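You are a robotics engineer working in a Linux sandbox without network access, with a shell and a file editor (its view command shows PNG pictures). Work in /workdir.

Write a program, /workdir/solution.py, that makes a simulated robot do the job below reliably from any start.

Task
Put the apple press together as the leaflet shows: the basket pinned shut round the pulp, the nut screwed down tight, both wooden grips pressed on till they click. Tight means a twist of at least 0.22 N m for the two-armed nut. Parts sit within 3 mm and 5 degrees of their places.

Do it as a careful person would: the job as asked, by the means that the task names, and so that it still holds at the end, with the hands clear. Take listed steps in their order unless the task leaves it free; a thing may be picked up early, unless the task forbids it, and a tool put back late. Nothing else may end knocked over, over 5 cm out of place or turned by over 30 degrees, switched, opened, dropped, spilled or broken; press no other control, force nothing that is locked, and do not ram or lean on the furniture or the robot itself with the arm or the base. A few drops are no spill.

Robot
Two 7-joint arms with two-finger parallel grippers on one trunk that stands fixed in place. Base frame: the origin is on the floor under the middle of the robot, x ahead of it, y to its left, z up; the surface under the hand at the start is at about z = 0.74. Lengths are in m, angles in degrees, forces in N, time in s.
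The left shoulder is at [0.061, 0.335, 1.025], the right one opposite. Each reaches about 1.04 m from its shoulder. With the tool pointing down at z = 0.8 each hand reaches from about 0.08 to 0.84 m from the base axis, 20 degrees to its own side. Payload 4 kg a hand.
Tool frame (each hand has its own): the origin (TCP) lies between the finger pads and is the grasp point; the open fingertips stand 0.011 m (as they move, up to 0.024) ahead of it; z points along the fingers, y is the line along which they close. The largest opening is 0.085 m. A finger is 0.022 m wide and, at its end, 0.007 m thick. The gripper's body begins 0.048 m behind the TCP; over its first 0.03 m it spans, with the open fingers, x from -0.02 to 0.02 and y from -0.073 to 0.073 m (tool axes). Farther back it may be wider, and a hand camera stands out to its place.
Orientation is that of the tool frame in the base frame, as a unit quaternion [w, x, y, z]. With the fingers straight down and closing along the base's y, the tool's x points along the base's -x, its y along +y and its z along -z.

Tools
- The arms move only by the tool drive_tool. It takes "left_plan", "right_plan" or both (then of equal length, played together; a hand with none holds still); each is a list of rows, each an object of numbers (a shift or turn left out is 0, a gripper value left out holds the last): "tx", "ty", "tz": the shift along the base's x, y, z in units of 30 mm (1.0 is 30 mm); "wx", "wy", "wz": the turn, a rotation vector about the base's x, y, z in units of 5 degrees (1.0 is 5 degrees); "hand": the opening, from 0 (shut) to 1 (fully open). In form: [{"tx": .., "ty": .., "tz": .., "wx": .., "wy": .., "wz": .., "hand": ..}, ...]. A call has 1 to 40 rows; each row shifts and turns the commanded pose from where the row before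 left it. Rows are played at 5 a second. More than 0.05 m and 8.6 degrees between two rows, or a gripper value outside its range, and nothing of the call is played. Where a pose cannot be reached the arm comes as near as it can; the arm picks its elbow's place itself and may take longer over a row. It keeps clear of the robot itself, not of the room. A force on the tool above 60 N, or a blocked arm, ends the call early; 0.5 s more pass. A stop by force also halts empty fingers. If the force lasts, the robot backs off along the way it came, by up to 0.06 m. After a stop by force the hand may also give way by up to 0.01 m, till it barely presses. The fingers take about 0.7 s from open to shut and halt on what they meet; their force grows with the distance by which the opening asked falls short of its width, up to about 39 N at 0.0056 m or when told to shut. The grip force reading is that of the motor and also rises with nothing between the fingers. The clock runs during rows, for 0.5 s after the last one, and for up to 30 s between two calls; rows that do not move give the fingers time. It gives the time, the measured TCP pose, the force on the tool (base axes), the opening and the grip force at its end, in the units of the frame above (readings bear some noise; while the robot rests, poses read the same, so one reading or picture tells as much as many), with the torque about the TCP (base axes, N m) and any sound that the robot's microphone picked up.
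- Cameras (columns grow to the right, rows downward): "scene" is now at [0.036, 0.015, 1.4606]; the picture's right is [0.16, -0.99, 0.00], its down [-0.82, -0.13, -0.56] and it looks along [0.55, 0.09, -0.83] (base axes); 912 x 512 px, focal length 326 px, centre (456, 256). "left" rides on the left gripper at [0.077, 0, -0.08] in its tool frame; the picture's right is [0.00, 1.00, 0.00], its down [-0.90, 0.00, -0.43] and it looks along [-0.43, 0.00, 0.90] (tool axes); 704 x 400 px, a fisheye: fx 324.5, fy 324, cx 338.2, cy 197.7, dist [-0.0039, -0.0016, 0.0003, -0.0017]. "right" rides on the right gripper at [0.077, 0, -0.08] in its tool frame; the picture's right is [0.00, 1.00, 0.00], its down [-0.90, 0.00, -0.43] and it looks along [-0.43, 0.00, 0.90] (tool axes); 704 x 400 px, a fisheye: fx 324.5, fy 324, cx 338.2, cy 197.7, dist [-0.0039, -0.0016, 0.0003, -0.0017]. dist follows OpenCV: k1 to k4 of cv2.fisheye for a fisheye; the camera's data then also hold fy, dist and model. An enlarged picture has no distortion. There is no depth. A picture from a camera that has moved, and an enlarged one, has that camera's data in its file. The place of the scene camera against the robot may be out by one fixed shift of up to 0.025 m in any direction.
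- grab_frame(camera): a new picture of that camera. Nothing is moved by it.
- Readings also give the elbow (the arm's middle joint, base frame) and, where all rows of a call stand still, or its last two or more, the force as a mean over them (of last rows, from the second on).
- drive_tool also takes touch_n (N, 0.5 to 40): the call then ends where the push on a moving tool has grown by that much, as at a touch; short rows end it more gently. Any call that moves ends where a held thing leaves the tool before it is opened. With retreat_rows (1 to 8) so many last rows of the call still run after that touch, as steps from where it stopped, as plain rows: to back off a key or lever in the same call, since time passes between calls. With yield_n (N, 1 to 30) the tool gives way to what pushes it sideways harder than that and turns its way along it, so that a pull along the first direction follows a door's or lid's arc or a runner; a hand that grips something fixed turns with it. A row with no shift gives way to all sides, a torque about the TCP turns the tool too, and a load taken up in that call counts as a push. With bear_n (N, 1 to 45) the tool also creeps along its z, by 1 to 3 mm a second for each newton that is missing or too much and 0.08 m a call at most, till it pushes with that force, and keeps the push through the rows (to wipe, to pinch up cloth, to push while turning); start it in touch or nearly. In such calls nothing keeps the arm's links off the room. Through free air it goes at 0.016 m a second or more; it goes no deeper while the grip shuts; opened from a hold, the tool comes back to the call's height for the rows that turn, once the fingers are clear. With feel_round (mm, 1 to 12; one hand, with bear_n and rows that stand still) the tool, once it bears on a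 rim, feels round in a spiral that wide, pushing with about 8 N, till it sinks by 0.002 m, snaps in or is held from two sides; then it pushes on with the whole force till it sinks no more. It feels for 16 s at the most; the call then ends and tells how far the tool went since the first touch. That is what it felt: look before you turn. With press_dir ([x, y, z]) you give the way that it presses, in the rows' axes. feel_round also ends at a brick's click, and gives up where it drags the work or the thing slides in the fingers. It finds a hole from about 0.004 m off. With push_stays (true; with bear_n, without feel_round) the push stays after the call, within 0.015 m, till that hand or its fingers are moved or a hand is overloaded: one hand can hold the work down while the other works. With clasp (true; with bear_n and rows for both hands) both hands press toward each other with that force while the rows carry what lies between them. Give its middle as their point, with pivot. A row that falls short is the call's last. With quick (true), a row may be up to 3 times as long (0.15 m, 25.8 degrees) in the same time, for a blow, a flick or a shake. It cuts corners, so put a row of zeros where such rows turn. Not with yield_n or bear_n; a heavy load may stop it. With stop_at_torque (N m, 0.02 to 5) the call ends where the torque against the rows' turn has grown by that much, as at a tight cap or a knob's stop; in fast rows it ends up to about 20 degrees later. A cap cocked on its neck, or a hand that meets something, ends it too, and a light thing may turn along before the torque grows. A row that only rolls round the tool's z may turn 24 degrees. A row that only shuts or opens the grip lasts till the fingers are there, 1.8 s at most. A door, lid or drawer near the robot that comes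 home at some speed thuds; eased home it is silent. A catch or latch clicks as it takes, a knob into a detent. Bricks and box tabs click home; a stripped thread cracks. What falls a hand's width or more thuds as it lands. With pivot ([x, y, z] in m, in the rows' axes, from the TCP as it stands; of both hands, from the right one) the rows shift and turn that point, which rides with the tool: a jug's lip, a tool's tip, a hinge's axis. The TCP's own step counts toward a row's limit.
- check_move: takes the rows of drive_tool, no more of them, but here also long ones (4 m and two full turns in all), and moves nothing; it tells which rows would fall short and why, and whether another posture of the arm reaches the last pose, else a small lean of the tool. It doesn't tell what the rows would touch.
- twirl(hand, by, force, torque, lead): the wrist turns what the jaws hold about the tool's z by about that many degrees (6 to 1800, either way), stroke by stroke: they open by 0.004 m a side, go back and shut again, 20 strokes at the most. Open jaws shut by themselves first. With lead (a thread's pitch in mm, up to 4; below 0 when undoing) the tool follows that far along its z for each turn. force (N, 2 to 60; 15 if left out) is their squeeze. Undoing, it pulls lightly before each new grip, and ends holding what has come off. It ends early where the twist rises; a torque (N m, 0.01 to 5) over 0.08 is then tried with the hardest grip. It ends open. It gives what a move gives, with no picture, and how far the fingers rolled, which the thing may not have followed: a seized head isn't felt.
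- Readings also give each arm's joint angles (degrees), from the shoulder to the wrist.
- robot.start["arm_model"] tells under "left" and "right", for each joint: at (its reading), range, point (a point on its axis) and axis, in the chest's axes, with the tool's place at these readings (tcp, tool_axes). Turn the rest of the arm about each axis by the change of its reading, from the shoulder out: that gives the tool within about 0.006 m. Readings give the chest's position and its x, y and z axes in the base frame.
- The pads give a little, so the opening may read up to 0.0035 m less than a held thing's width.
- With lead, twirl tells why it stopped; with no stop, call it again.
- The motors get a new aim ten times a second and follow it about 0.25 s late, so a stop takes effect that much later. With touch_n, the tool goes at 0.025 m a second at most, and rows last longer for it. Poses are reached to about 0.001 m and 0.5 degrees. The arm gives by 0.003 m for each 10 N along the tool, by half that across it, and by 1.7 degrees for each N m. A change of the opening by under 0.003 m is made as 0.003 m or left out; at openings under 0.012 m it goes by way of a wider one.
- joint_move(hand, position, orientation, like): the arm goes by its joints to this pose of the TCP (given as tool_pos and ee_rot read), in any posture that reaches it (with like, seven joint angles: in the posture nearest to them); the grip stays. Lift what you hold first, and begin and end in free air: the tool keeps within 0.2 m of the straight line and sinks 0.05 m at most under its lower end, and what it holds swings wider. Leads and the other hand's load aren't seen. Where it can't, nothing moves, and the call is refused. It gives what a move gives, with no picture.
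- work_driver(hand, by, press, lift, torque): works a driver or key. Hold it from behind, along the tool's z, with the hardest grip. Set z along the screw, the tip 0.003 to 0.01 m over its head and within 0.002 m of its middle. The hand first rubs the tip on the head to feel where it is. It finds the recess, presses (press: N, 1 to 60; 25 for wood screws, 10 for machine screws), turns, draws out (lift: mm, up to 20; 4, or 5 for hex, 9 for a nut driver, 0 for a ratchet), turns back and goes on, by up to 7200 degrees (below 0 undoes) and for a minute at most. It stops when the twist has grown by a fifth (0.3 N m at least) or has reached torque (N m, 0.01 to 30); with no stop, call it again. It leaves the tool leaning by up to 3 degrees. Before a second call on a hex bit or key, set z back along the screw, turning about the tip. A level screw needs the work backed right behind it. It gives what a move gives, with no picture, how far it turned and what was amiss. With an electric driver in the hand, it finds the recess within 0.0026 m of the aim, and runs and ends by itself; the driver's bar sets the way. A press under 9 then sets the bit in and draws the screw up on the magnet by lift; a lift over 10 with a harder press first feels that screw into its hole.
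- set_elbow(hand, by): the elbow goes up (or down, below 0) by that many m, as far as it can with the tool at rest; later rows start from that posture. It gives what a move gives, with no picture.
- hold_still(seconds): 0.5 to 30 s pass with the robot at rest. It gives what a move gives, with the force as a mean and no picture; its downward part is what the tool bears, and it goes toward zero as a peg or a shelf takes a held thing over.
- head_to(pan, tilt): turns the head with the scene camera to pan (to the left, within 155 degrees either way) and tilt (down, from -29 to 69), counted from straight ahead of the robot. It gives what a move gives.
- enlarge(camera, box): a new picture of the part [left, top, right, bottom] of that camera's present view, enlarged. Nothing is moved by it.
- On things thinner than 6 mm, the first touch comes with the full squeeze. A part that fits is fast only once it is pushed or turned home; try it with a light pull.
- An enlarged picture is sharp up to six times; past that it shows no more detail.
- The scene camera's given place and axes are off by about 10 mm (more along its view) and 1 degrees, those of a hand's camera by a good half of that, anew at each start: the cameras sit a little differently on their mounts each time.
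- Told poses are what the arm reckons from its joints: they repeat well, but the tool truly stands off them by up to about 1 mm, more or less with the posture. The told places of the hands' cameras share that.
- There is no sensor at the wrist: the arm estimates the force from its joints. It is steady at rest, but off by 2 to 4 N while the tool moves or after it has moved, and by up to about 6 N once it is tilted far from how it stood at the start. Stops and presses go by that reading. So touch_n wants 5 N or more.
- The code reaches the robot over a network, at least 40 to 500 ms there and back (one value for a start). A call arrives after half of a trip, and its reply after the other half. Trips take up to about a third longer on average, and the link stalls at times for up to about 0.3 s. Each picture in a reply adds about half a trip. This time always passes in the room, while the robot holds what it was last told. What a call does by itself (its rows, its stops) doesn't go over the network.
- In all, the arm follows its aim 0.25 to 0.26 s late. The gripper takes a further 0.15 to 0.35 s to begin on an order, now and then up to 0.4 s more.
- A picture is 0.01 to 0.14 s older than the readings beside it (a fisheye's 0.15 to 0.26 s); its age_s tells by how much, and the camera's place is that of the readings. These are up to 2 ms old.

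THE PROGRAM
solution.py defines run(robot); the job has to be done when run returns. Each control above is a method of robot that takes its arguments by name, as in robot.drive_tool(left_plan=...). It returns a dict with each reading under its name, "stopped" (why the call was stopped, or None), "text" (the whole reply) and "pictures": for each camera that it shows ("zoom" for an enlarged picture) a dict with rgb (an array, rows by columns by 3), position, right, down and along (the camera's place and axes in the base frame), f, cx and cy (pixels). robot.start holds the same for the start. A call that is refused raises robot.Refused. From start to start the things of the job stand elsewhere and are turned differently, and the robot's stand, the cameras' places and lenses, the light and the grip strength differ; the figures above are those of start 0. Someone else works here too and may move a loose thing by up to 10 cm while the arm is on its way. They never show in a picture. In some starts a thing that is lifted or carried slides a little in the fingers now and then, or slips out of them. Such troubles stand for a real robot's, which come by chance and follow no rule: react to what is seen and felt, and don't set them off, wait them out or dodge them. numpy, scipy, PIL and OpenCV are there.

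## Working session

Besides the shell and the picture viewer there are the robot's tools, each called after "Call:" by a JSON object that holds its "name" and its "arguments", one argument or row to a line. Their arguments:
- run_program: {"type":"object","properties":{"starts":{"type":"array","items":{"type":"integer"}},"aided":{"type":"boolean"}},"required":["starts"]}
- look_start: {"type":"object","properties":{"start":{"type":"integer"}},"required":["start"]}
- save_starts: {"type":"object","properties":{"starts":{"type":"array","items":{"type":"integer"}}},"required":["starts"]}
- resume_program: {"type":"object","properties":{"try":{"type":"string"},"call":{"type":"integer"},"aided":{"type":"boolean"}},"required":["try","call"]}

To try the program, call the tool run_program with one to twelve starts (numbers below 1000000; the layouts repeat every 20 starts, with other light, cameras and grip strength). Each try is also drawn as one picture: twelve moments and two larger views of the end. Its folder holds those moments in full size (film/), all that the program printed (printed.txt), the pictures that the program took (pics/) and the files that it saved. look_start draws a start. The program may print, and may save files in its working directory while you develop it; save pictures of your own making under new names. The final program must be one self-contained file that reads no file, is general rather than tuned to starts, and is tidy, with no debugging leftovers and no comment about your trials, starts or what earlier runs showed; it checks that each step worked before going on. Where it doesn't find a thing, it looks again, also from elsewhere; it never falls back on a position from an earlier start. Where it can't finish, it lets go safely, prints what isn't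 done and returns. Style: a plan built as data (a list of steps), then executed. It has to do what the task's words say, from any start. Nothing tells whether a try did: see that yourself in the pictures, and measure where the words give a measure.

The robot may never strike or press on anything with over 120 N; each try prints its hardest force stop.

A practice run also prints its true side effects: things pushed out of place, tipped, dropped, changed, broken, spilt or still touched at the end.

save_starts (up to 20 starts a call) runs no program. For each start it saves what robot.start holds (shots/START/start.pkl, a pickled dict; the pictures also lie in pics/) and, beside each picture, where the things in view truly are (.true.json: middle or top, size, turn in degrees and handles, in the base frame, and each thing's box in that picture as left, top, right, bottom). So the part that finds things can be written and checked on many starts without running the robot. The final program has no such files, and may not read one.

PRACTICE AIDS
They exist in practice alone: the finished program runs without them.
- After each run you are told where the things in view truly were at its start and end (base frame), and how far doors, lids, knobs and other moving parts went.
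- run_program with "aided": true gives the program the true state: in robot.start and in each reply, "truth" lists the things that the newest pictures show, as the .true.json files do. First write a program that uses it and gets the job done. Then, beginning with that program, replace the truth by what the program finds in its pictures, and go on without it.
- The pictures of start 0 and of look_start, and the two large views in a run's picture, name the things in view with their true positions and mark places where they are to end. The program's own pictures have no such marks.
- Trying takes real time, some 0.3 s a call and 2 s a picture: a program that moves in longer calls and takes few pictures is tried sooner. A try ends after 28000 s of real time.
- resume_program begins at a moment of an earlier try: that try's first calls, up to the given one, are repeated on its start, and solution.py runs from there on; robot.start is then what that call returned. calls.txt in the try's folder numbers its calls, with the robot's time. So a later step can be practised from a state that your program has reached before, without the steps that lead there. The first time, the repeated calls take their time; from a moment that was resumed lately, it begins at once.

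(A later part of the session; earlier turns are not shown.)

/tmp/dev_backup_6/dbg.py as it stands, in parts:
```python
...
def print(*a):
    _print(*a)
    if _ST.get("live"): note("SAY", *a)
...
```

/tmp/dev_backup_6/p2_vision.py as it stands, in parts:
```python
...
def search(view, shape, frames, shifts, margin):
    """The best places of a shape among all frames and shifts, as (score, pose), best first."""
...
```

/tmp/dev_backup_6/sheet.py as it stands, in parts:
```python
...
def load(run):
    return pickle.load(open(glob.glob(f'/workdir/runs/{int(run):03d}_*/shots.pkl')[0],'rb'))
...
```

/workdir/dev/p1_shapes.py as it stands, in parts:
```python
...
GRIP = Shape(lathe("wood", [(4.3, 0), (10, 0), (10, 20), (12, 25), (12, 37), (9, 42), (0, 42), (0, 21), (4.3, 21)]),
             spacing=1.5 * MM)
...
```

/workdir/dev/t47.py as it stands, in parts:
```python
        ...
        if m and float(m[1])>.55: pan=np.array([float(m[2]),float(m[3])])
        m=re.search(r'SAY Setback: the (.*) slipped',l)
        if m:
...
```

View /tmp/m164.png

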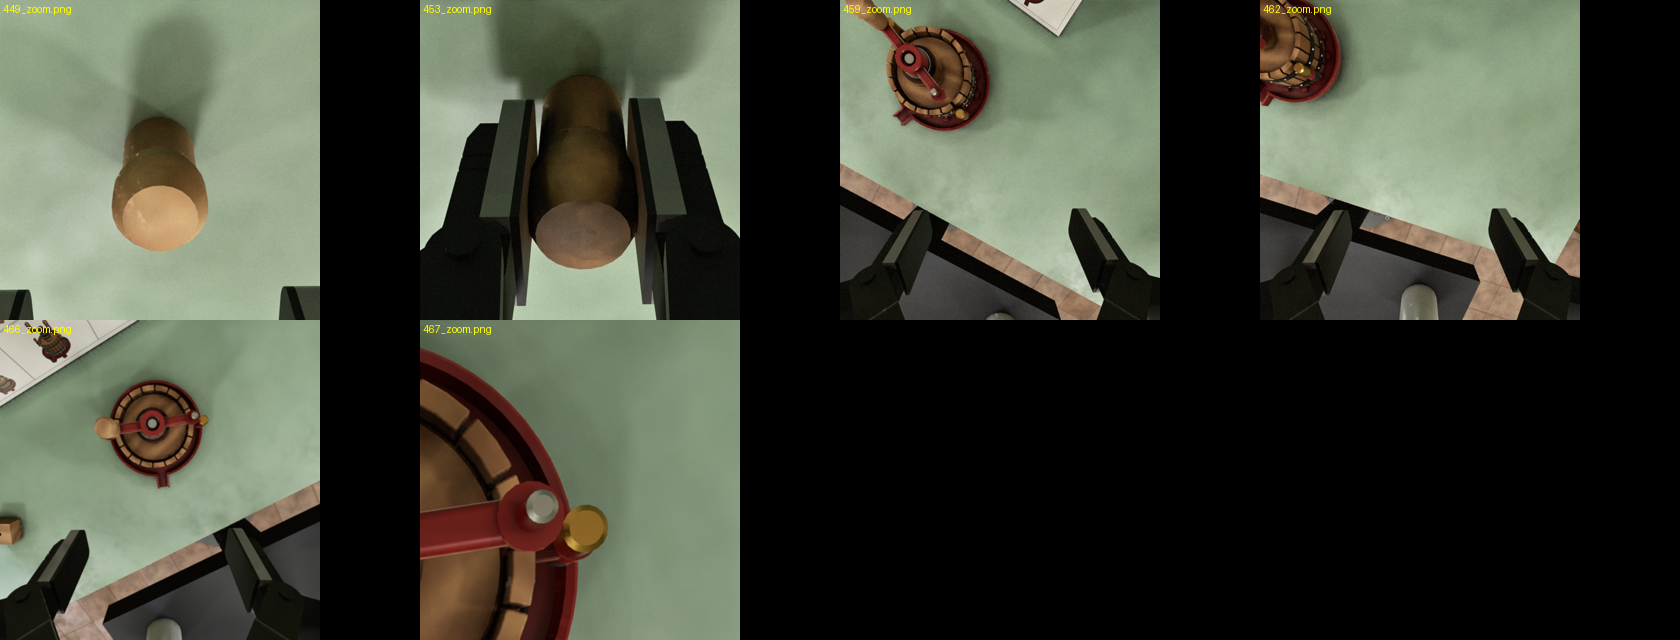

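```bash
cd /workdir/runs/042_start160; python - <<'E'
import glob,json
for d in ('/workdir/runs/042_start160','/workdir/runs/042_start164'):
    fs=sorted(glob.glob(d+'/pics/*_zoom.json'))
    en=[l.split() for l in open(d+'/calls.txt') if 'enlarge' in l]
    lo,hi=(330,440) if d.endswith('160') else (165,235)
    print(d)
    print(' | '.join(f"{f[-13:-10]} #{e[0]} {[round(x,2) for x in json.load(open(f))['position']]}" for f,e in zip(fs,en) if lo<int(e[0])<hi))
E
cat /tmp/mont.py
```

```text
/workdir/runs/042_start160
383 #333 [0.53, 0.11, 1.11] | 387 #337 [0.48, -0.25, 0.95] | 391 #341 [0.48, -0.23, 0.88] | 394 #344 [0.51, 0.18, 1.11] | 395 #345 [0.51, 0.18, 1.11] | 398 #348 [0.51, 0.18, 1.08] | 400 #350 [0.51, 0.18, 1.09] | 401 #351 [0.51, 0.18, 1.09] | 405 #354 [0.51, 0.18, 1.08] | 407 #356 [0.51, 0.18, 1.09] | 408 #357 [0.51, 0.18, 1.09] | 411 #360 [0.51, 0.18, 1.08] | 413 #362 [0.51, 0.18, 1.09] | 414 #363 [0.51, 0.18, 1.09] | 417 #366 [0.51, 0.17, 1.08] | 419 #368 [0.51, 0.17, 1.09] | 420 #369 [0.51, 0.17, 1.09] | 423 #372 [0.5, 0.17, 1.08] | 425 #374 [0.5, 0.17, 1.09] | 426 #375 [0.5, 0.17, 1.09] | 429 #378 [0.5, 0.17, 1.08] | 431 #380 [0.5, 0.17, 1.09] | 432 #381 [0.5, 0.17, 1.09] | 435 #384 [0.5, 0.17, 1.08] | 437 #386 [0.5, 0.17, 1.09] | 438 #387 [0.5, 0.17, 1.09] | 441 #390 [0.5, 0.16, 1.08] | 443 #392 [0.5, 0.16, 1.09] | 444 #393 [0.5, 0.16, 1.09] | 448 #396 [0.5, 0.16, 1.08] | 450 #398 [0.5, 0.16, 1.09] | 451 #399 [0.5, 0.16, 1.09] | 454 #402 [0.49, 0.15, 1.08] | 463 #411 [0.62, 0.3, 1.18] | 464 #412 [0.62, 0.3, 1.18] | 465 #413 [0.62, 0.3, 1.18] | 466 #414 [0.62, 0.3, 1.18] | 467 #415 [0.62, 0.3, 1.18] | 468 #416 [0.62, 0.3, 1.18] | 470 #418 [0.62, 0.2, 1.02] | 472 #420 [0.71, 0.3, 0.96] | 476 #423 [0.7, 0.3, 0.93] | 480 #427 [0.7, 0.3, 0.86] | 483 #430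 [0.57, 0.12, 1.08] | 484 #431 [0.57, 0.12, 1.08] | 487 #434 [0.57, 0.12, 1.04] | 492 #439 [0.53, 0.11, 1.11]
/workdir/runs/042_start164
203 #168 [0.53, 0.09, 1.11] | 207 #172 [0.39, -0.09, 0.91] | 212 #176 [0.39, -0.09, 0.84] | 215 #179 [0.59, 0.05, 1.04] | 216 #180 [0.59, 0.05, 1.04] | 220 #183 [0.59, 0.05, 0.98] | 225 #188 [0.53, 0.09, 1.11] | 228 #191 [0.61, 0.09, 1.05] | 231 #194 [0.53, 0.09, 1.11] | 235 #197 [0.6, 0.05, 1.05] | 238 #200 [0.53, 0.09, 1.11] | 242 #204 [0.52, -0.22, 0.91] | 247 #208 [0.52, -0.22, 0.84] | 250 #211 [0.57, 0.16, 1.05] | 251 #212 [0.57, 0.16, 1.05] | 254 #215 [0.57, 0.16, 1.0] | 260 #220 [0.53, 0.09, 1.11] | 263 #223 [0.39, -0.08, 0.92] | 267 #227 [0.39, -0.08, 0.85] | 270 #230 [0.52, 0.17, 1.05] | 271 #231 [0.52, 0.17, 1.05] | 275 #234 [0.52, 0.17, 1.02]
import sys
from PIL import Image, ImageDraw
out=sys.argv[1]; files=sys.argv[2:]
W,H=420,320
cols=4
rows=(len(files)+cols-1)//cols
im=Image.new('RGB',(W*cols,H*rows))
for i,f in enumerate(files):
    a=Image.open(f).convert('RGB'); a.thumbnail((W,H))
    d=ImageDraw.Draw(a); d.text((3,3),f.split('/')[-1],fill=(255,255,0))
    im.paste(a,((i%cols)*W,(i//cols)*H))
im.save(out)
```

```bash
cd /workdir/runs/042_start160/pics; python /tmp/mont.py /tmp/m160.png 383_zoom.png 387_zoom.png 391_zoom.png 394_zoom.png 395_zoom.png 398_zoom.png 400_zoom.png 405_zoom.png 423_zoom.png 450_zoom.png 454_zoom.png 487_zoom.png; cd ../../042_start164/pics; python /tmp/mont.py /tmp/m164b.png 203_zoom.png 212_zoom.png 215_zoom.png 220_zoom.png 225_zoom.png 228_zoom.png 231_zoom.png 235_zoom.png 238_zoom.png 250_zoom.png 254_zoom.png 260_zoom.png
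```

```text
(no output)
```

View /tmp/m160.png

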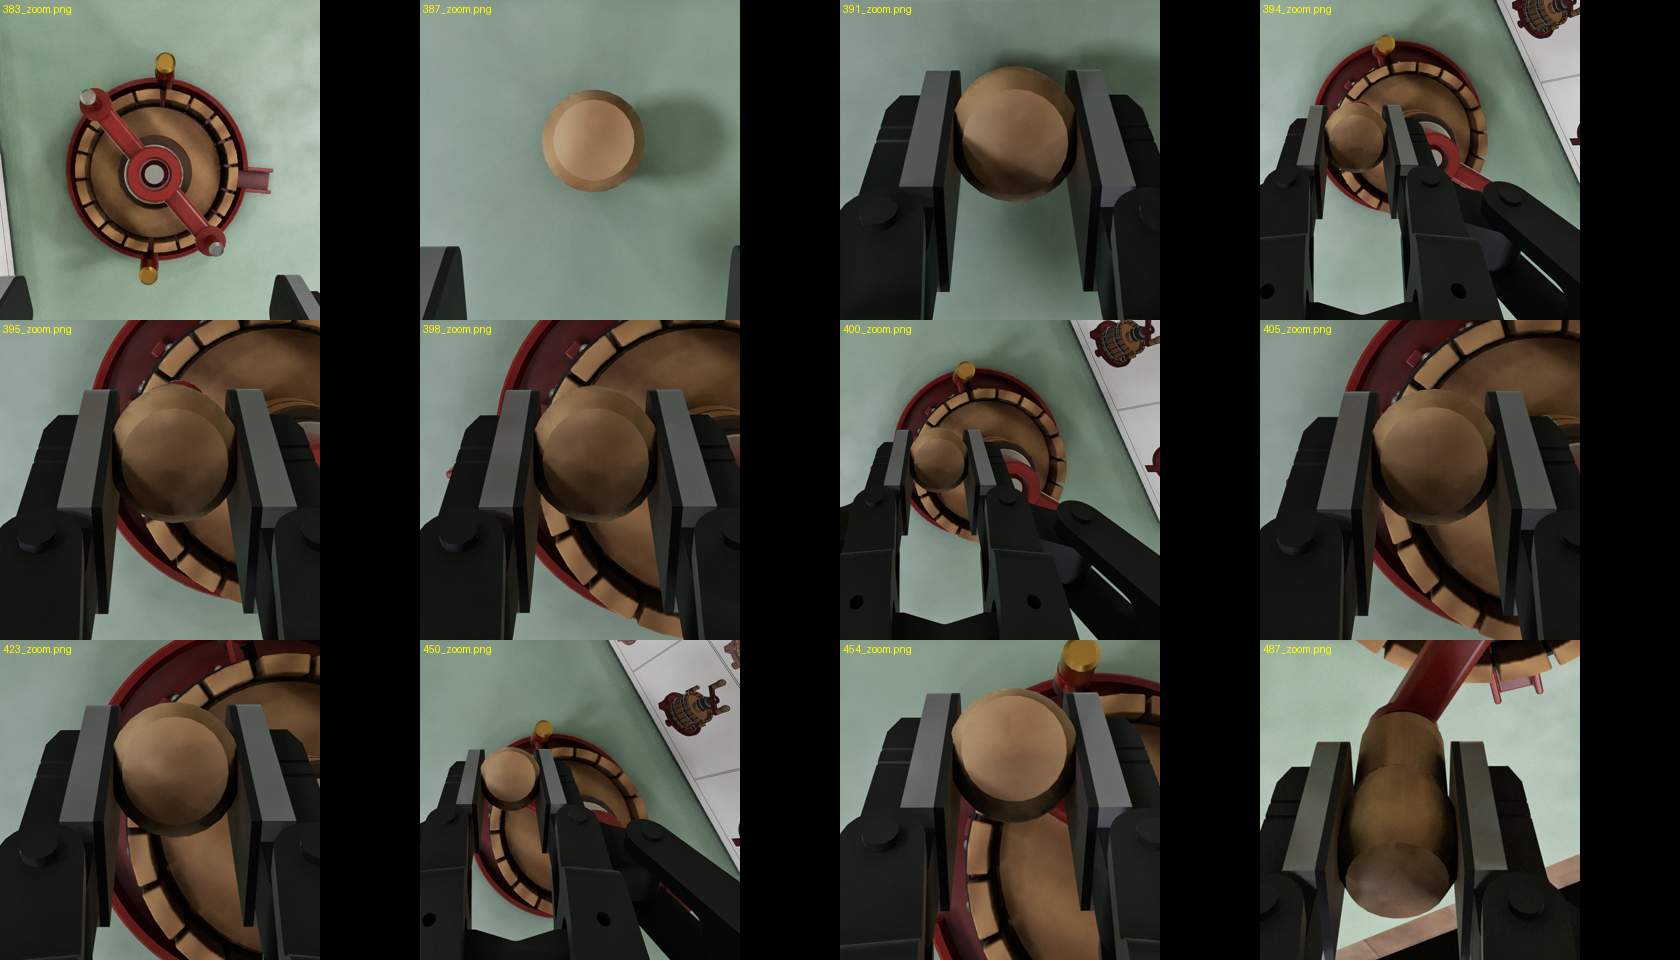

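View /tmp/m164b.png

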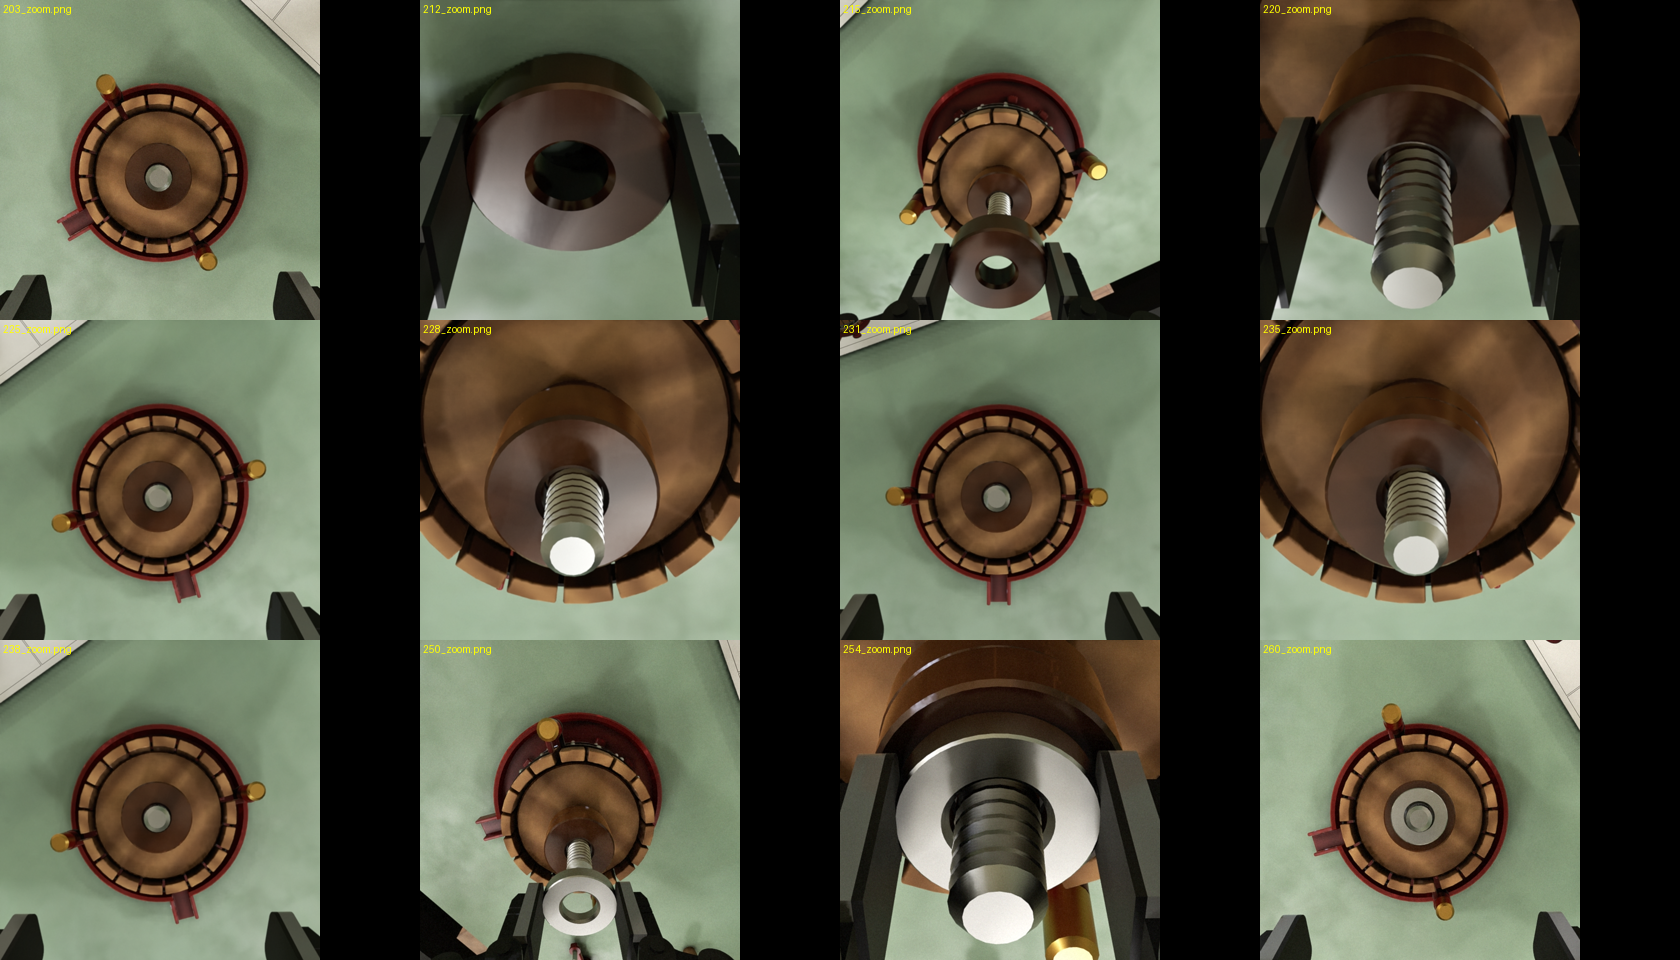

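```bash
cd /workdir/dev; cat dbg.py | head -120; ls ../runs/*/log.txt | sed 's#../runs/##; s#_start.*##' | uniq -c | tr '\n' ' '
```

```text
# ===== development wrapper =====
import pickle as _pk, time as _tm, traceback as _tb, os as _os
np.set_printoptions(precision=2, suppress=True, linewidth=220)
_ST = {"t": 0.0, "truth": None, "n": 0, "rec": [], "log": "log.txt", "pics": 0}
def note(*a):
    with open(_ST["log"], "a") as f: __import__("builtins").print("%6.1f" % _ST["t"], *a, file=f)
def _truth_frame(t):
    n=t['name']; c=np.array([*t['centre'][:2],t['foot_top_z'][0]]); y=t['yaw']
    if 'pan' in n: return 'PAN',pose(c+.0131*toward(y+90),Z*(y-90))
    if 'half' in n: return ('BLACK_HALF' if 'black' in n else 'RED_HALF'),pose(c-.028*toward(y+90),Z*(y+90))
    for k,s in (('holder','HOLDER'),('brass','PIN'),('disc','DISC'),('spacer','SPACER'),('washer','WASHER'),('nut','NUT'),('grip','GRIP'),('leaflet','LEAFLET')):
        if k in n: return s,pose(c,Z*(y+90*(s=='LEAFLET')))
    return None,None
def _watch(r):
    seen = _ST.setdefault("seen", [])
    for t in r["truth"]:
        c = np.array(t["centre"]); same = [u for u in seen if u["name"] == t["name"]]
        near = min(same, key=lambda u: np.linalg.norm(c - u["centre"]), default=None)
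        if near and np.linalg.norm(c - near["centre"]) < .004 and abs(near["tilt"] - t["tilt"]) < 4: continue
        held = any(h + "_tool_pos" in r and r[h + "_grasp_force"] > 8 and np.linalg.norm(c - r[h + "_tool_pos"]) < .075 for h in ("left", "right"))
        if held or "left_tool_pos" not in r: continue
        if _ST["n"] > 40: note("      TRUTH", t["name"], np.round(c * 1000), "tilt", t["tilt"], "yaw", t["yaw"], "foot", t["foot_top_z"][0])
        seen.append(t)
class _Spy:
    def __init__(s, robot): s._r = robot; s.start = robot.start; s.Refused = getattr(robot, "Refused", RuntimeError)
    def __getattr__(s, name):
        def f(**k):
            r = getattr(s._r, name)(**k); _ST["n"] += 1; _ST["t"] = r.get("time_s", _ST["t"])
            if r.get("truth"): _ST["truth"] = r["truth"]; _watch(r)
            q = dict(r); q["pictures"] = {c: {**p, "rgb": cv2.imencode(".png", p["rgb"], [cv2.IMWRITE_PNG_COMPRESSION, 1])[1]} for c, p in (r.get("pictures") or {}).items()}
            _ST["rec"].append((name, k, q))
            h = k.get("hand") or k.get("camera") or ("left" if "left_plan" in k else "right")
            extra = [l[:150] for l in r["text"].split("\n") if l and not l.startswith(("left_", "right_", "chest", "head", "time_s", "left joints", "right joints"))]
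            if name == "enlarge": return r
            if h + "_tool_pos" not in r: note("#%d" % _ST["n"], name, extra); return r
            w, x, y, z = r[h + "_ee_rot"]; T = pose(r[h + "_tool_pos"], Rotation.from_quat([x, y, z, w]).as_rotvec(degrees=True)); l, yw = lean_and_yaw(T)
            o = {a: b for a, b in k.items() if not a.endswith("_plan") and a != "hand"}
            note("    #%d" % _ST["n"], name[:5], h[0], np.round(T[:3, 3] * 1000, 1), "yaw %.1f lean %.1f" % (yw, np.linalg.norm(l)), "F", r[h + "_ft_force"], "w", r[h + "_grip_width"], "j7", r[h + "_joint angles"][6], o or "", extra or "")
            return r
        return f
_refine = refine
def refine(views, shape, start, *a, **k):
    t0 = _tm.time(); fit = _refine(views, shape, start, *a, **k)
    nm = [n for n, s in globals().items() if s is shape and n.isupper()]; nm = nm[0] if nm else "?"; out = ""
    c = [(t, _truth_frame(t)[1]) for t in _ST["truth"] or [] if _truth_frame(t)[0] == nm]
    if c:
        t, T = min(c, key=lambda x: np.linalg.norm(x[1][:3, 3] - fit.frame[:3, 3]))
        out = "| true-err %s yaw %.1f truetilt %s" % (np.round((fit.frame[:3, 3] - T[:3, 3]) * 1000, 1), wrap(bearing(fit.frame[:3, 0]) - bearing(T[:3, 0])), t["tilt"])
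    note("  fit #%d" % _ST["n"], nm, "q %.2f" % fit.quality, np.round(fit.frame[:3, 3] * 1000, 1), "yaw %.1f tilt %.1f" % (bearing(fit.frame[:3, 0]), tilt(fit.frame)), "d", np.round((fit.frame[:3, 3] - start[:3, 3]) * 1000, 1), out)
    if "hook" in _ST: _ST["hook"](views, shape, start, fit, a, k)
    return fit
_print = __import__("builtins").print
def print(*a):
    _print(*a)
    if _ST.get("live"): note("SAY", *a)
def _wrap(cls, name, show):
    f = getattr(cls, name)
    def g(s, *a, **k):
        t0 = _tm.process_time(); r = f(s, *a, **k); note("  >", name, *show(s, a, k, r), "cpu %.1f" % (_tm.process_time() - t0)); return r
    setattr(cls, name, g)
def _acc(s, a, k, r):
    view, part, fit = a[:3]
    n = [len(visible_edges(view, part.shape, fit.frame, 300, b).points) for b in ([view.fingers, *s.scenery(part)], ())]
    return part.name, "%.2f" % r, "q %.2f" % fit.quality, "score %.2f" % contrast(view, part.shape, fit.frame, grid(), .7 * part.kind.margin * MM)[0], "share %.2f" % (n[0] / max(n[1], 1)), "tilt %.0f" % tilt(fit.frame), np.round(carry(fit.frame, part.shape.middle) * 1000), k or ""
_wrap(Bench, "evidence", _acc)
_wrap(Bench, "inspect", lambda s, a, k, r: (a[0].name, r) + ((a[0].middle * 1000, "tilt %.0f" % tilt(a[0].frame)) if a[0].frame is not None else ()))
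_wrap(Bench, "sits", lambda s, a, k, r: (a[0].name, r, (inverse(s.seat_pose(a[1])) @ a[0].frame)[:3, 3] * 1000, "tilt %.1f" % tilt(a[0].frame)))
_wrap(Bench, "see_load", lambda s, a, k, r: (r, inverse(s.hand.hold)[:3, 3] * 1000))
_wrap(Bench, "plan", lambda s, a, k, r: (a[0].name, r and (r[0].side, "pitch %.0f" % (180 - tilt(r[1].tool)), "wrist %.0f" % r[0].wrist(a[0].frame @ r[1].tool), "strain %.2f" % r[0].strain(a[0].frame @ r[1].tool))))
_attempt = attempt
def attempt(bench, action, *a):
    def f(bench, *a):
        note("STEP", action.__name__, a[:1], bench.setbacks, "call", _ST["n"])
        _ST.setdefault("states", []).append(dict(n=_ST["n"], step=[i for i, s in enumerate(PLAN) if s[1] is action and s[2][:1] == a[:1]], parts={k: (p.frame, p.known, p.fitted) for k, p in bench.parts.items()}, mounts={k: h.mount for k, h in bench.hands.items()}, tables={k: h.table for k, h in bench.hands.items()}, hand=bench.hand and bench.hand.side))
        return action(bench, *a)
    return _attempt(bench, f, *a)
_run = run
def run(robot):
    _ST["live"] = True
    try: _run(_Spy(robot))
    except Exception: note(_tb.format_exc()); _print(_tb.format_exc())
    finally:
        if "hook" not in _ST: _pk.dump((dict(robot.start), _ST["rec"]), open("rec.pkl", "wb")); _pk.dump(_ST.get("states"), open("states.pkl", "wb"))
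      1 005       1 006       1 007       1 008       1 009       1 010       1 011       4 012      12 013       1 014       1 015       2 016      12 017      12 018       1 019      12 020       6 021       1 022       1 023      12 024      12 025      12 026      12 027       1 029       1 030      12 032      12 034      12 035      12 037       8 039       8 040 
```

```bash
cd /workdir/runs; grep -h "> plan \(first\|second\) grip" */log.txt | sed "s/.*grip (//; s/'wrist.*//" | sort | uniq -c; grep -l "doesn't sit\|doesn't go down" */printed.txt | while read f; do echo $f $(grep "doesn't sit\|doesn't go down" $f | sed 's/Setback: the//' | tr '\n' ' '); done | tail -30
```

```text
      2  504.2   > plan first grip None cpu 0.1
      2  508.5   > plan first grip None cpu 0.1
      2  512.1   > plan first grip None cpu 0.1
      2  515.6   > plan first grip None cpu 0.1
      2  806.6   > plan first grip None cpu 0.1
      2  811.0   > plan first grip None cpu 0.1
      2  815.2   > plan first grip None cpu 0.2
      2  819.8   > plan first grip None cpu 0.1
      2  823.7   > plan first grip None cpu 0.1
      2  964.2   > plan first grip None cpu 0.1
      2  969.0   > plan first grip None cpu 0.1
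      2  972.9   > plan first grip None cpu 0.1
      2  976.8   > plan first grip None cpu 0.1
      1  980.6   > plan first grip None cpu 0.1
      1 'left', 'pitch 30', 
      3 'left', 'pitch 45', 
      1 'left', 'pitch 60', 
      1 'left', 'pitch 90', 
     61 'right', 'pitch 0', 
     15 'right', 'pitch 135', 
     99 'right', 'pitch 25', 
      5 'right', 'pitch 30', 
      4 'right', 'pitch 45', 
      5 'right', 'pitch 60', 
      7 'right', 'pitch 90', 
      1 1067.0   > plan second grip None cpu 0.0
      1 1084.7   > plan first grip None cpu 0.1
      1 1116.7   > plan first grip None cpu 0.1
      1 1150.9   > plan first grip None cpu 0.1
      1 1197.0   > plan first grip None cpu 0.1
      1 1235.5   > plan first grip None cpu 0.1
      1 1302.0   > plan second grip None cpu 0.0
      1 1351.9   > plan second grip None cpu 0.0
      2 1379.7   > plan second grip None cpu 0.1
      1 1396.6   > plan second grip None cpu 0.0
      1 1399.3   > plan second grip None cpu 0.1
      1 1444.8   > plan second grip None cpu 0.0
      1 1491.1   > plan second grip None cpu 0.1
      1 1538.8   > plan second grip None cpu 0.0
      1 1585.2   > plan second grip None cpu 0.0
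      1 1628.7   > plan second grip None cpu 0.0
      1 1673.1   > plan second grip None cpu 0.1
      1 1720.5   > plan second grip None cpu 0.0
      1 1770.2   > plan second grip None cpu 0.0
      1 1817.3   > plan second grip None cpu 0.1
      1 1868.9   > plan second grip None cpu 0.1
      1 1918.3   > plan second grip None cpu 0.0
      1 1968.5   > plan second grip None cpu 0.0
020_start10/printed.txt first grip doesn't sit on its seat.
038_start124/printed.txt first pin doesn't sit on its seat.
042_start160/printed.txt first grip doesn't go down onto its seat.
042_start164/printed.txt second spacer doesn't sit on its seat.
```

```bash
cd /workdir/dev; cat > t60.py <<'E'
# per grip placement: grasp pitch, number of touches until let go, tilt of the hold as measured
import glob,re,collections
S=collections.defaultdict(list)
for f in sorted(glob.glob('/workdir/runs/0[1-4]*/log.txt')):
    L=open(f).read().split('\n')
    for i,l in enumerate(L):
        m=re.search(r"> plan (first|second) grip \('(\w+)', 'pitch (\d+)', 'wrist (\S+)', 'strain (\S+)'",l)
        if not m: continue
        j=i+1; touches=0; tilts=[]; end=''
        while j<len(L) and '> plan' not in L[j] and 'STEP' not in L[j]:
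            x=L[j]
            if 'touch_n' in x: touches+=1
            g=re.search(r'fit #\d+ GRIP q (\S+) .* tilt (\S+) d',x)
            if g: tilts.append((float(g[1]),float(g[2])))
            if '> sits' in x: end='sits '+x.split()[5]; break
            j+=1
        if end: S[m[3]].append((f[14:26],touches-1,tilts[1:4],end,m[5]))
for p,v in S.items():
    print(p,len(v),collections.Counter(x[1] for x in v))
    import numpy as np
    t=np.array([[a[1] for a in x[2]] for x in v if len(x[2])==3]); q=np.array([[a[0] for a in x[2]] for x in v if len(x[2])==3])
    print('  tilt mean',t.mean(0).round(1),'max',t.max(0),'q',q.mean(0).round(2))
    for x in v:
        if x[1]>1: print('   ',x)
E
python t60.py
```

```text
0 51 Counter({1: 45, 2: 6})
  tilt mean [0.9 0.4 0.5] max [1.2 0.8 1.9] q [0.88 0.88 0.87]
    ('017_start19/', 2, [(0.92, 0.9), (0.9, 0.5), (0.9, 1.4)], 'sits True', '0.01')
    ('025_start46/', 2, [(0.87, 1.0), (0.88, 0.4), (0.86, 0.1)], 'sits True', '0.03')
    ('025_start48/', 2, [(0.89, 1.2), (0.89, 0.1), (0.87, 1.2)], 'sits True', '0.00')
    ('026_start39/', 2, [(0.85, 1.1), (0.9, 0.8), (0.88, 1.9)], 'sits True', '0.01')
    ('032_start71/', 2, [(0.92, 0.3), (0.93, 0.3), (0.94, 0.2)], 'sits True', '0.00')
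    ('032_start98/', 2, [(0.88, 1.0), (0.81, 0.3), (0.83, 0.9)], 'sits True', '0.25')
25 74 Counter({1: 46, 2: 17, 4: 7, 3: 4})
  tilt mean [0.4 0.5 0.6] max [1.3 1.8 2.9] q [0.88 0.87 0.88]
    ('016_start7/l', 2, [(0.85, 0.1), (0.81, 1.0), (0.84, 0.7)], 'sits True', '0.09')
    ('017_start1/l', 4, [(0.92, 0.0), (0.95, 0.2), (0.93, 0.2)], 'sits True', '0.11')
    ('017_start14/', 2, [(0.86, 0.3), (0.85, 1.6), (0.86, 0.6)], 'sits True', '0.07')
    ('017_start18/', 3, [(0.85, 0.1), (0.88, 0.4), (0.83, 0.8)], 'sits True', '0.13')
    ('017_start19/', 4, [(0.86, 0.2), (0.88, 0.3), (0.87, 1.4)], 'sits True', '0.09')
    ('017_start2/l', 3, [(0.88, 0.2), (0.88, 0.4), (0.89, 1.2)], 'sits True', '0.04')
    ('017_start7/l', 2, [(0.8, 0.3), (0.78, 0.2), (0.77, 0.2)], 'sits True', '0.05')
    ('024_start24/', 2, [(0.86, 0.1), (0.88, 0.3), (0.85, 0.3)], 'sits True', '0.07')
    ('024_start24/', 3, [(0.91, 0.2), (0.84, 0.2), (0.87, 0.2)], 'sits True', '0.07')
    ('024_start25/', 2, [(0.87, 0.2), (0.9, 0.6), (0.85, 0.6)], 'sits True', '0.19')
    ('024_start28/', 2, [(0.91, 0.2), (0.87, 0.6), (0.88, 0.2)], 'sits True', '0.10')
    ('025_start40/', 2, [(0.88, 0.3), (0.88, 0.5), (0.92, 0.3)], 'sits True', '0.11')
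    ('025_start41/', 4, [(0.98, 0.8), (0.95, 0.4), (0.91, 1.0)], 'sits True', '0.11')
    ('025_start43/', 2, [(0.86, 0.8), (0.87, 0.4), (0.87, 1.4)], 'sits True', '0.07')
    ('025_start48/', 4, [(0.75, 0.5), (0.78, 0.6), (0.82, 0.0)], 'sits True', '0.11')
    ('026_start27/', 4, [(0.82, 0.2), (0.89, 0.2), (0.83, 1.1)], 'sits True', '0.11')
    ('026_start39/', 2, [(0.87, 0.2), (0.9, 0.4), (0.82, 1.5)], 'sits True', '0.09')
    ('026_start56/', 2, [(0.97, 0.4), (0.91, 0.5), (0.94, 0.8)], 'sits True', '0.07')
    ('027_start58/', 2, [(0.91, 0.4), (0.86, 0.3), (0.98, 1.3)], 'sits True', '0.06')
    ('027_start60/', 3, [(0.87, 0.2), (0.91, 0.4), (0.88, 1.4)], 'sits True', '0.10')
    ('027_start64/', 4, [(0.97, 1.1), (0.92, 1.0), (0.94, 2.9)], 'sits True', '0.07')
    ('027_start68/', 4, [(0.88, 0.2), (0.9, 0.1), (0.89, 0.1)], 'sits True', '0.08')
    ('032_start71/', 2, [(0.82, 0.6), (0.86, 1.8), (0.88, 0.9)], 'sits True', '0.04')
    ('032_start72/', 2, [(0.88, 0.1), (0.86, 0.3), (0.82, 0.8)], 'sits True', '0.07')
    ('032_start73/', 2, [(0.85, 0.9), (0.87, 0.3), (0.86, 1.1)], 'sits True', '0.07')
    ('032_start74/', 2, [(0.91, 0.3), (0.89, 0.4), (0.89, 0.6)], 'sits True', '0.07')
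    ('032_start75/', 2, [(0.97, 0.5), (0.89, 0.9), (0.93, 0.5)], 'sits True', '0.10')
    ('032_start77/', 2, [(0.98, 1.3), (0.96, 1.5), (0.91, 1.0)], 'sits True', '0.07')
30 6 Counter({1: 6})
  tilt mean [85.5  0.3  0.8] max [86.1  0.6  2. ] q [0.93 0.94 0.93]
45 7 Counter({1: 4, 2: 3})
  tilt mean [86.5  0.9  0.5] max [87.5  2.1  0.8] q [0.94 0.95 0.94]
    ('025_start45/', 2, [(0.86, 85.2), (0.94, 0.5), (0.97, 0.5)], 'sits True', '0.04')
    ('032_start81/', 2, [(0.94, 86.4), (0.96, 0.4), (0.94, 0.2)], 'sits True', '0.74')
    ('032_start98/', 2, [(0.94, 86.5), (0.91, 0.7), (0.93, 0.3)], 'sits True', '0.41')
60 6 Counter({1: 5, 2: 1})
  tilt mean [86.8 15.1 15.8] max [89.1 86.3 86.4] q [0.86 0.84 0.87]
    ('025_start49/', 2, [(0.84, 87.0), (0.91, 0.2), (0.89, 1.1)], 'sits True', '0.30')
```

```bash
cd /workdir/runs; python - <<'E'
import glob,re,collections,numpy as np
S=collections.defaultdict(list)
for f in sorted(glob.glob('/workdir/runs/0[1-4]*/log.txt')):
    if int(f[14:17])<20: continue
    for l in open(f):
        m=re.search(r"> sits (.*?) (True|False) \[(.*?)\] tilt (\S+)",l)
        if m: S[m[1]].append((m[2]=='True',*map(float,m[3].split()),float(m[4])))
for k,v in S.items():
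    v=np.array(v); ok=v[v[:,0]==1]
    print(f'{k:16s}',len(v),len(ok),'xy max %.1f'%np.hypot(ok[:,1],ok[:,2]).max(),'z',np.percentile(ok[:,3],[0,5,50,95,100]).round(1),'tilt max',ok[:,4].max())
E
cat /workdir/dev/p2_vision.py | sed -n 1,400p | grep -n "def \|^class " 
```

```text
black-eyed half  123 123 xy max 1.7 z [-1.  -0.7 -0.3  0.   0.1] tilt max 1.5
red-eyed half    118 118 xy max 2.9 z [-0.7 -0.5 -0.1  0.3  0.6] tilt max 2.0
first pin        108 75 xy max 3.4 z [-1.3 -1.  -0.4  0.4  0.8] tilt max 3.6
second pin       161 86 xy max 3.0 z [-1.  -0.9 -0.4  0.5  1. ] tilt max 2.9
disc             65 65 xy max 1.3 z [-3.2 -3.  -2.5 -1.8 -1.6] tilt max 0.7
first spacer     61 61 xy max 1.3 z [0.1 0.2 0.5 0.9 1.3] tilt max 1.9
second spacer    61 61 xy max 1.2 z [0.2 0.5 0.8 1.1 1.2] tilt max 2.3
washer           60 60 xy max 1.5 z [1.  1.3 1.8 2.7 2.9] tilt max 1.2
first grip       59 57 xy max 1.9 z [-1.5 -1.3 -0.3  0.8  1.2] tilt max 0.4
nut              59 59 xy max 0.6 z [-2.4 -1.7 -1.3 -0.9 -0.7] tilt max 1.7
second grip      56 56 xy max 3.9 z [-1.8 -1.1 -0.2  1.1  1.6] tilt max 0.4
20:def table_colour(rgb, expected=None):
30:def sample(image, pixels):
36:class View:
39:    def __init__(self, picture, mount, table, fingers):
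49:    def eye(self):
52:    def project(self, points, change=np.eye(4)):
56:    def shows(self, points):
60:    def likeness(self, colour):
69:class Edges:
77:def some(items, most):
82:def visible_edges(view, shape, frame, most, blockers=()):
100:def contrast(view, shape, frame, shifts, margin):
119:def grid(reach=0, step=1):
125:def search(view, shape, frames, shifts, margin):
142:def match_edges(view, frame, edges, reach):
169:class Fit:
176:def refine(views, shape, start, spread, axes=np.eye(4), blockers=(), reach=4 * MM, mount_spread=(0,) * 6):
183:    def unpack(values):
187:    def misses(values):
216:def locate_pan(views, around, reach):
```

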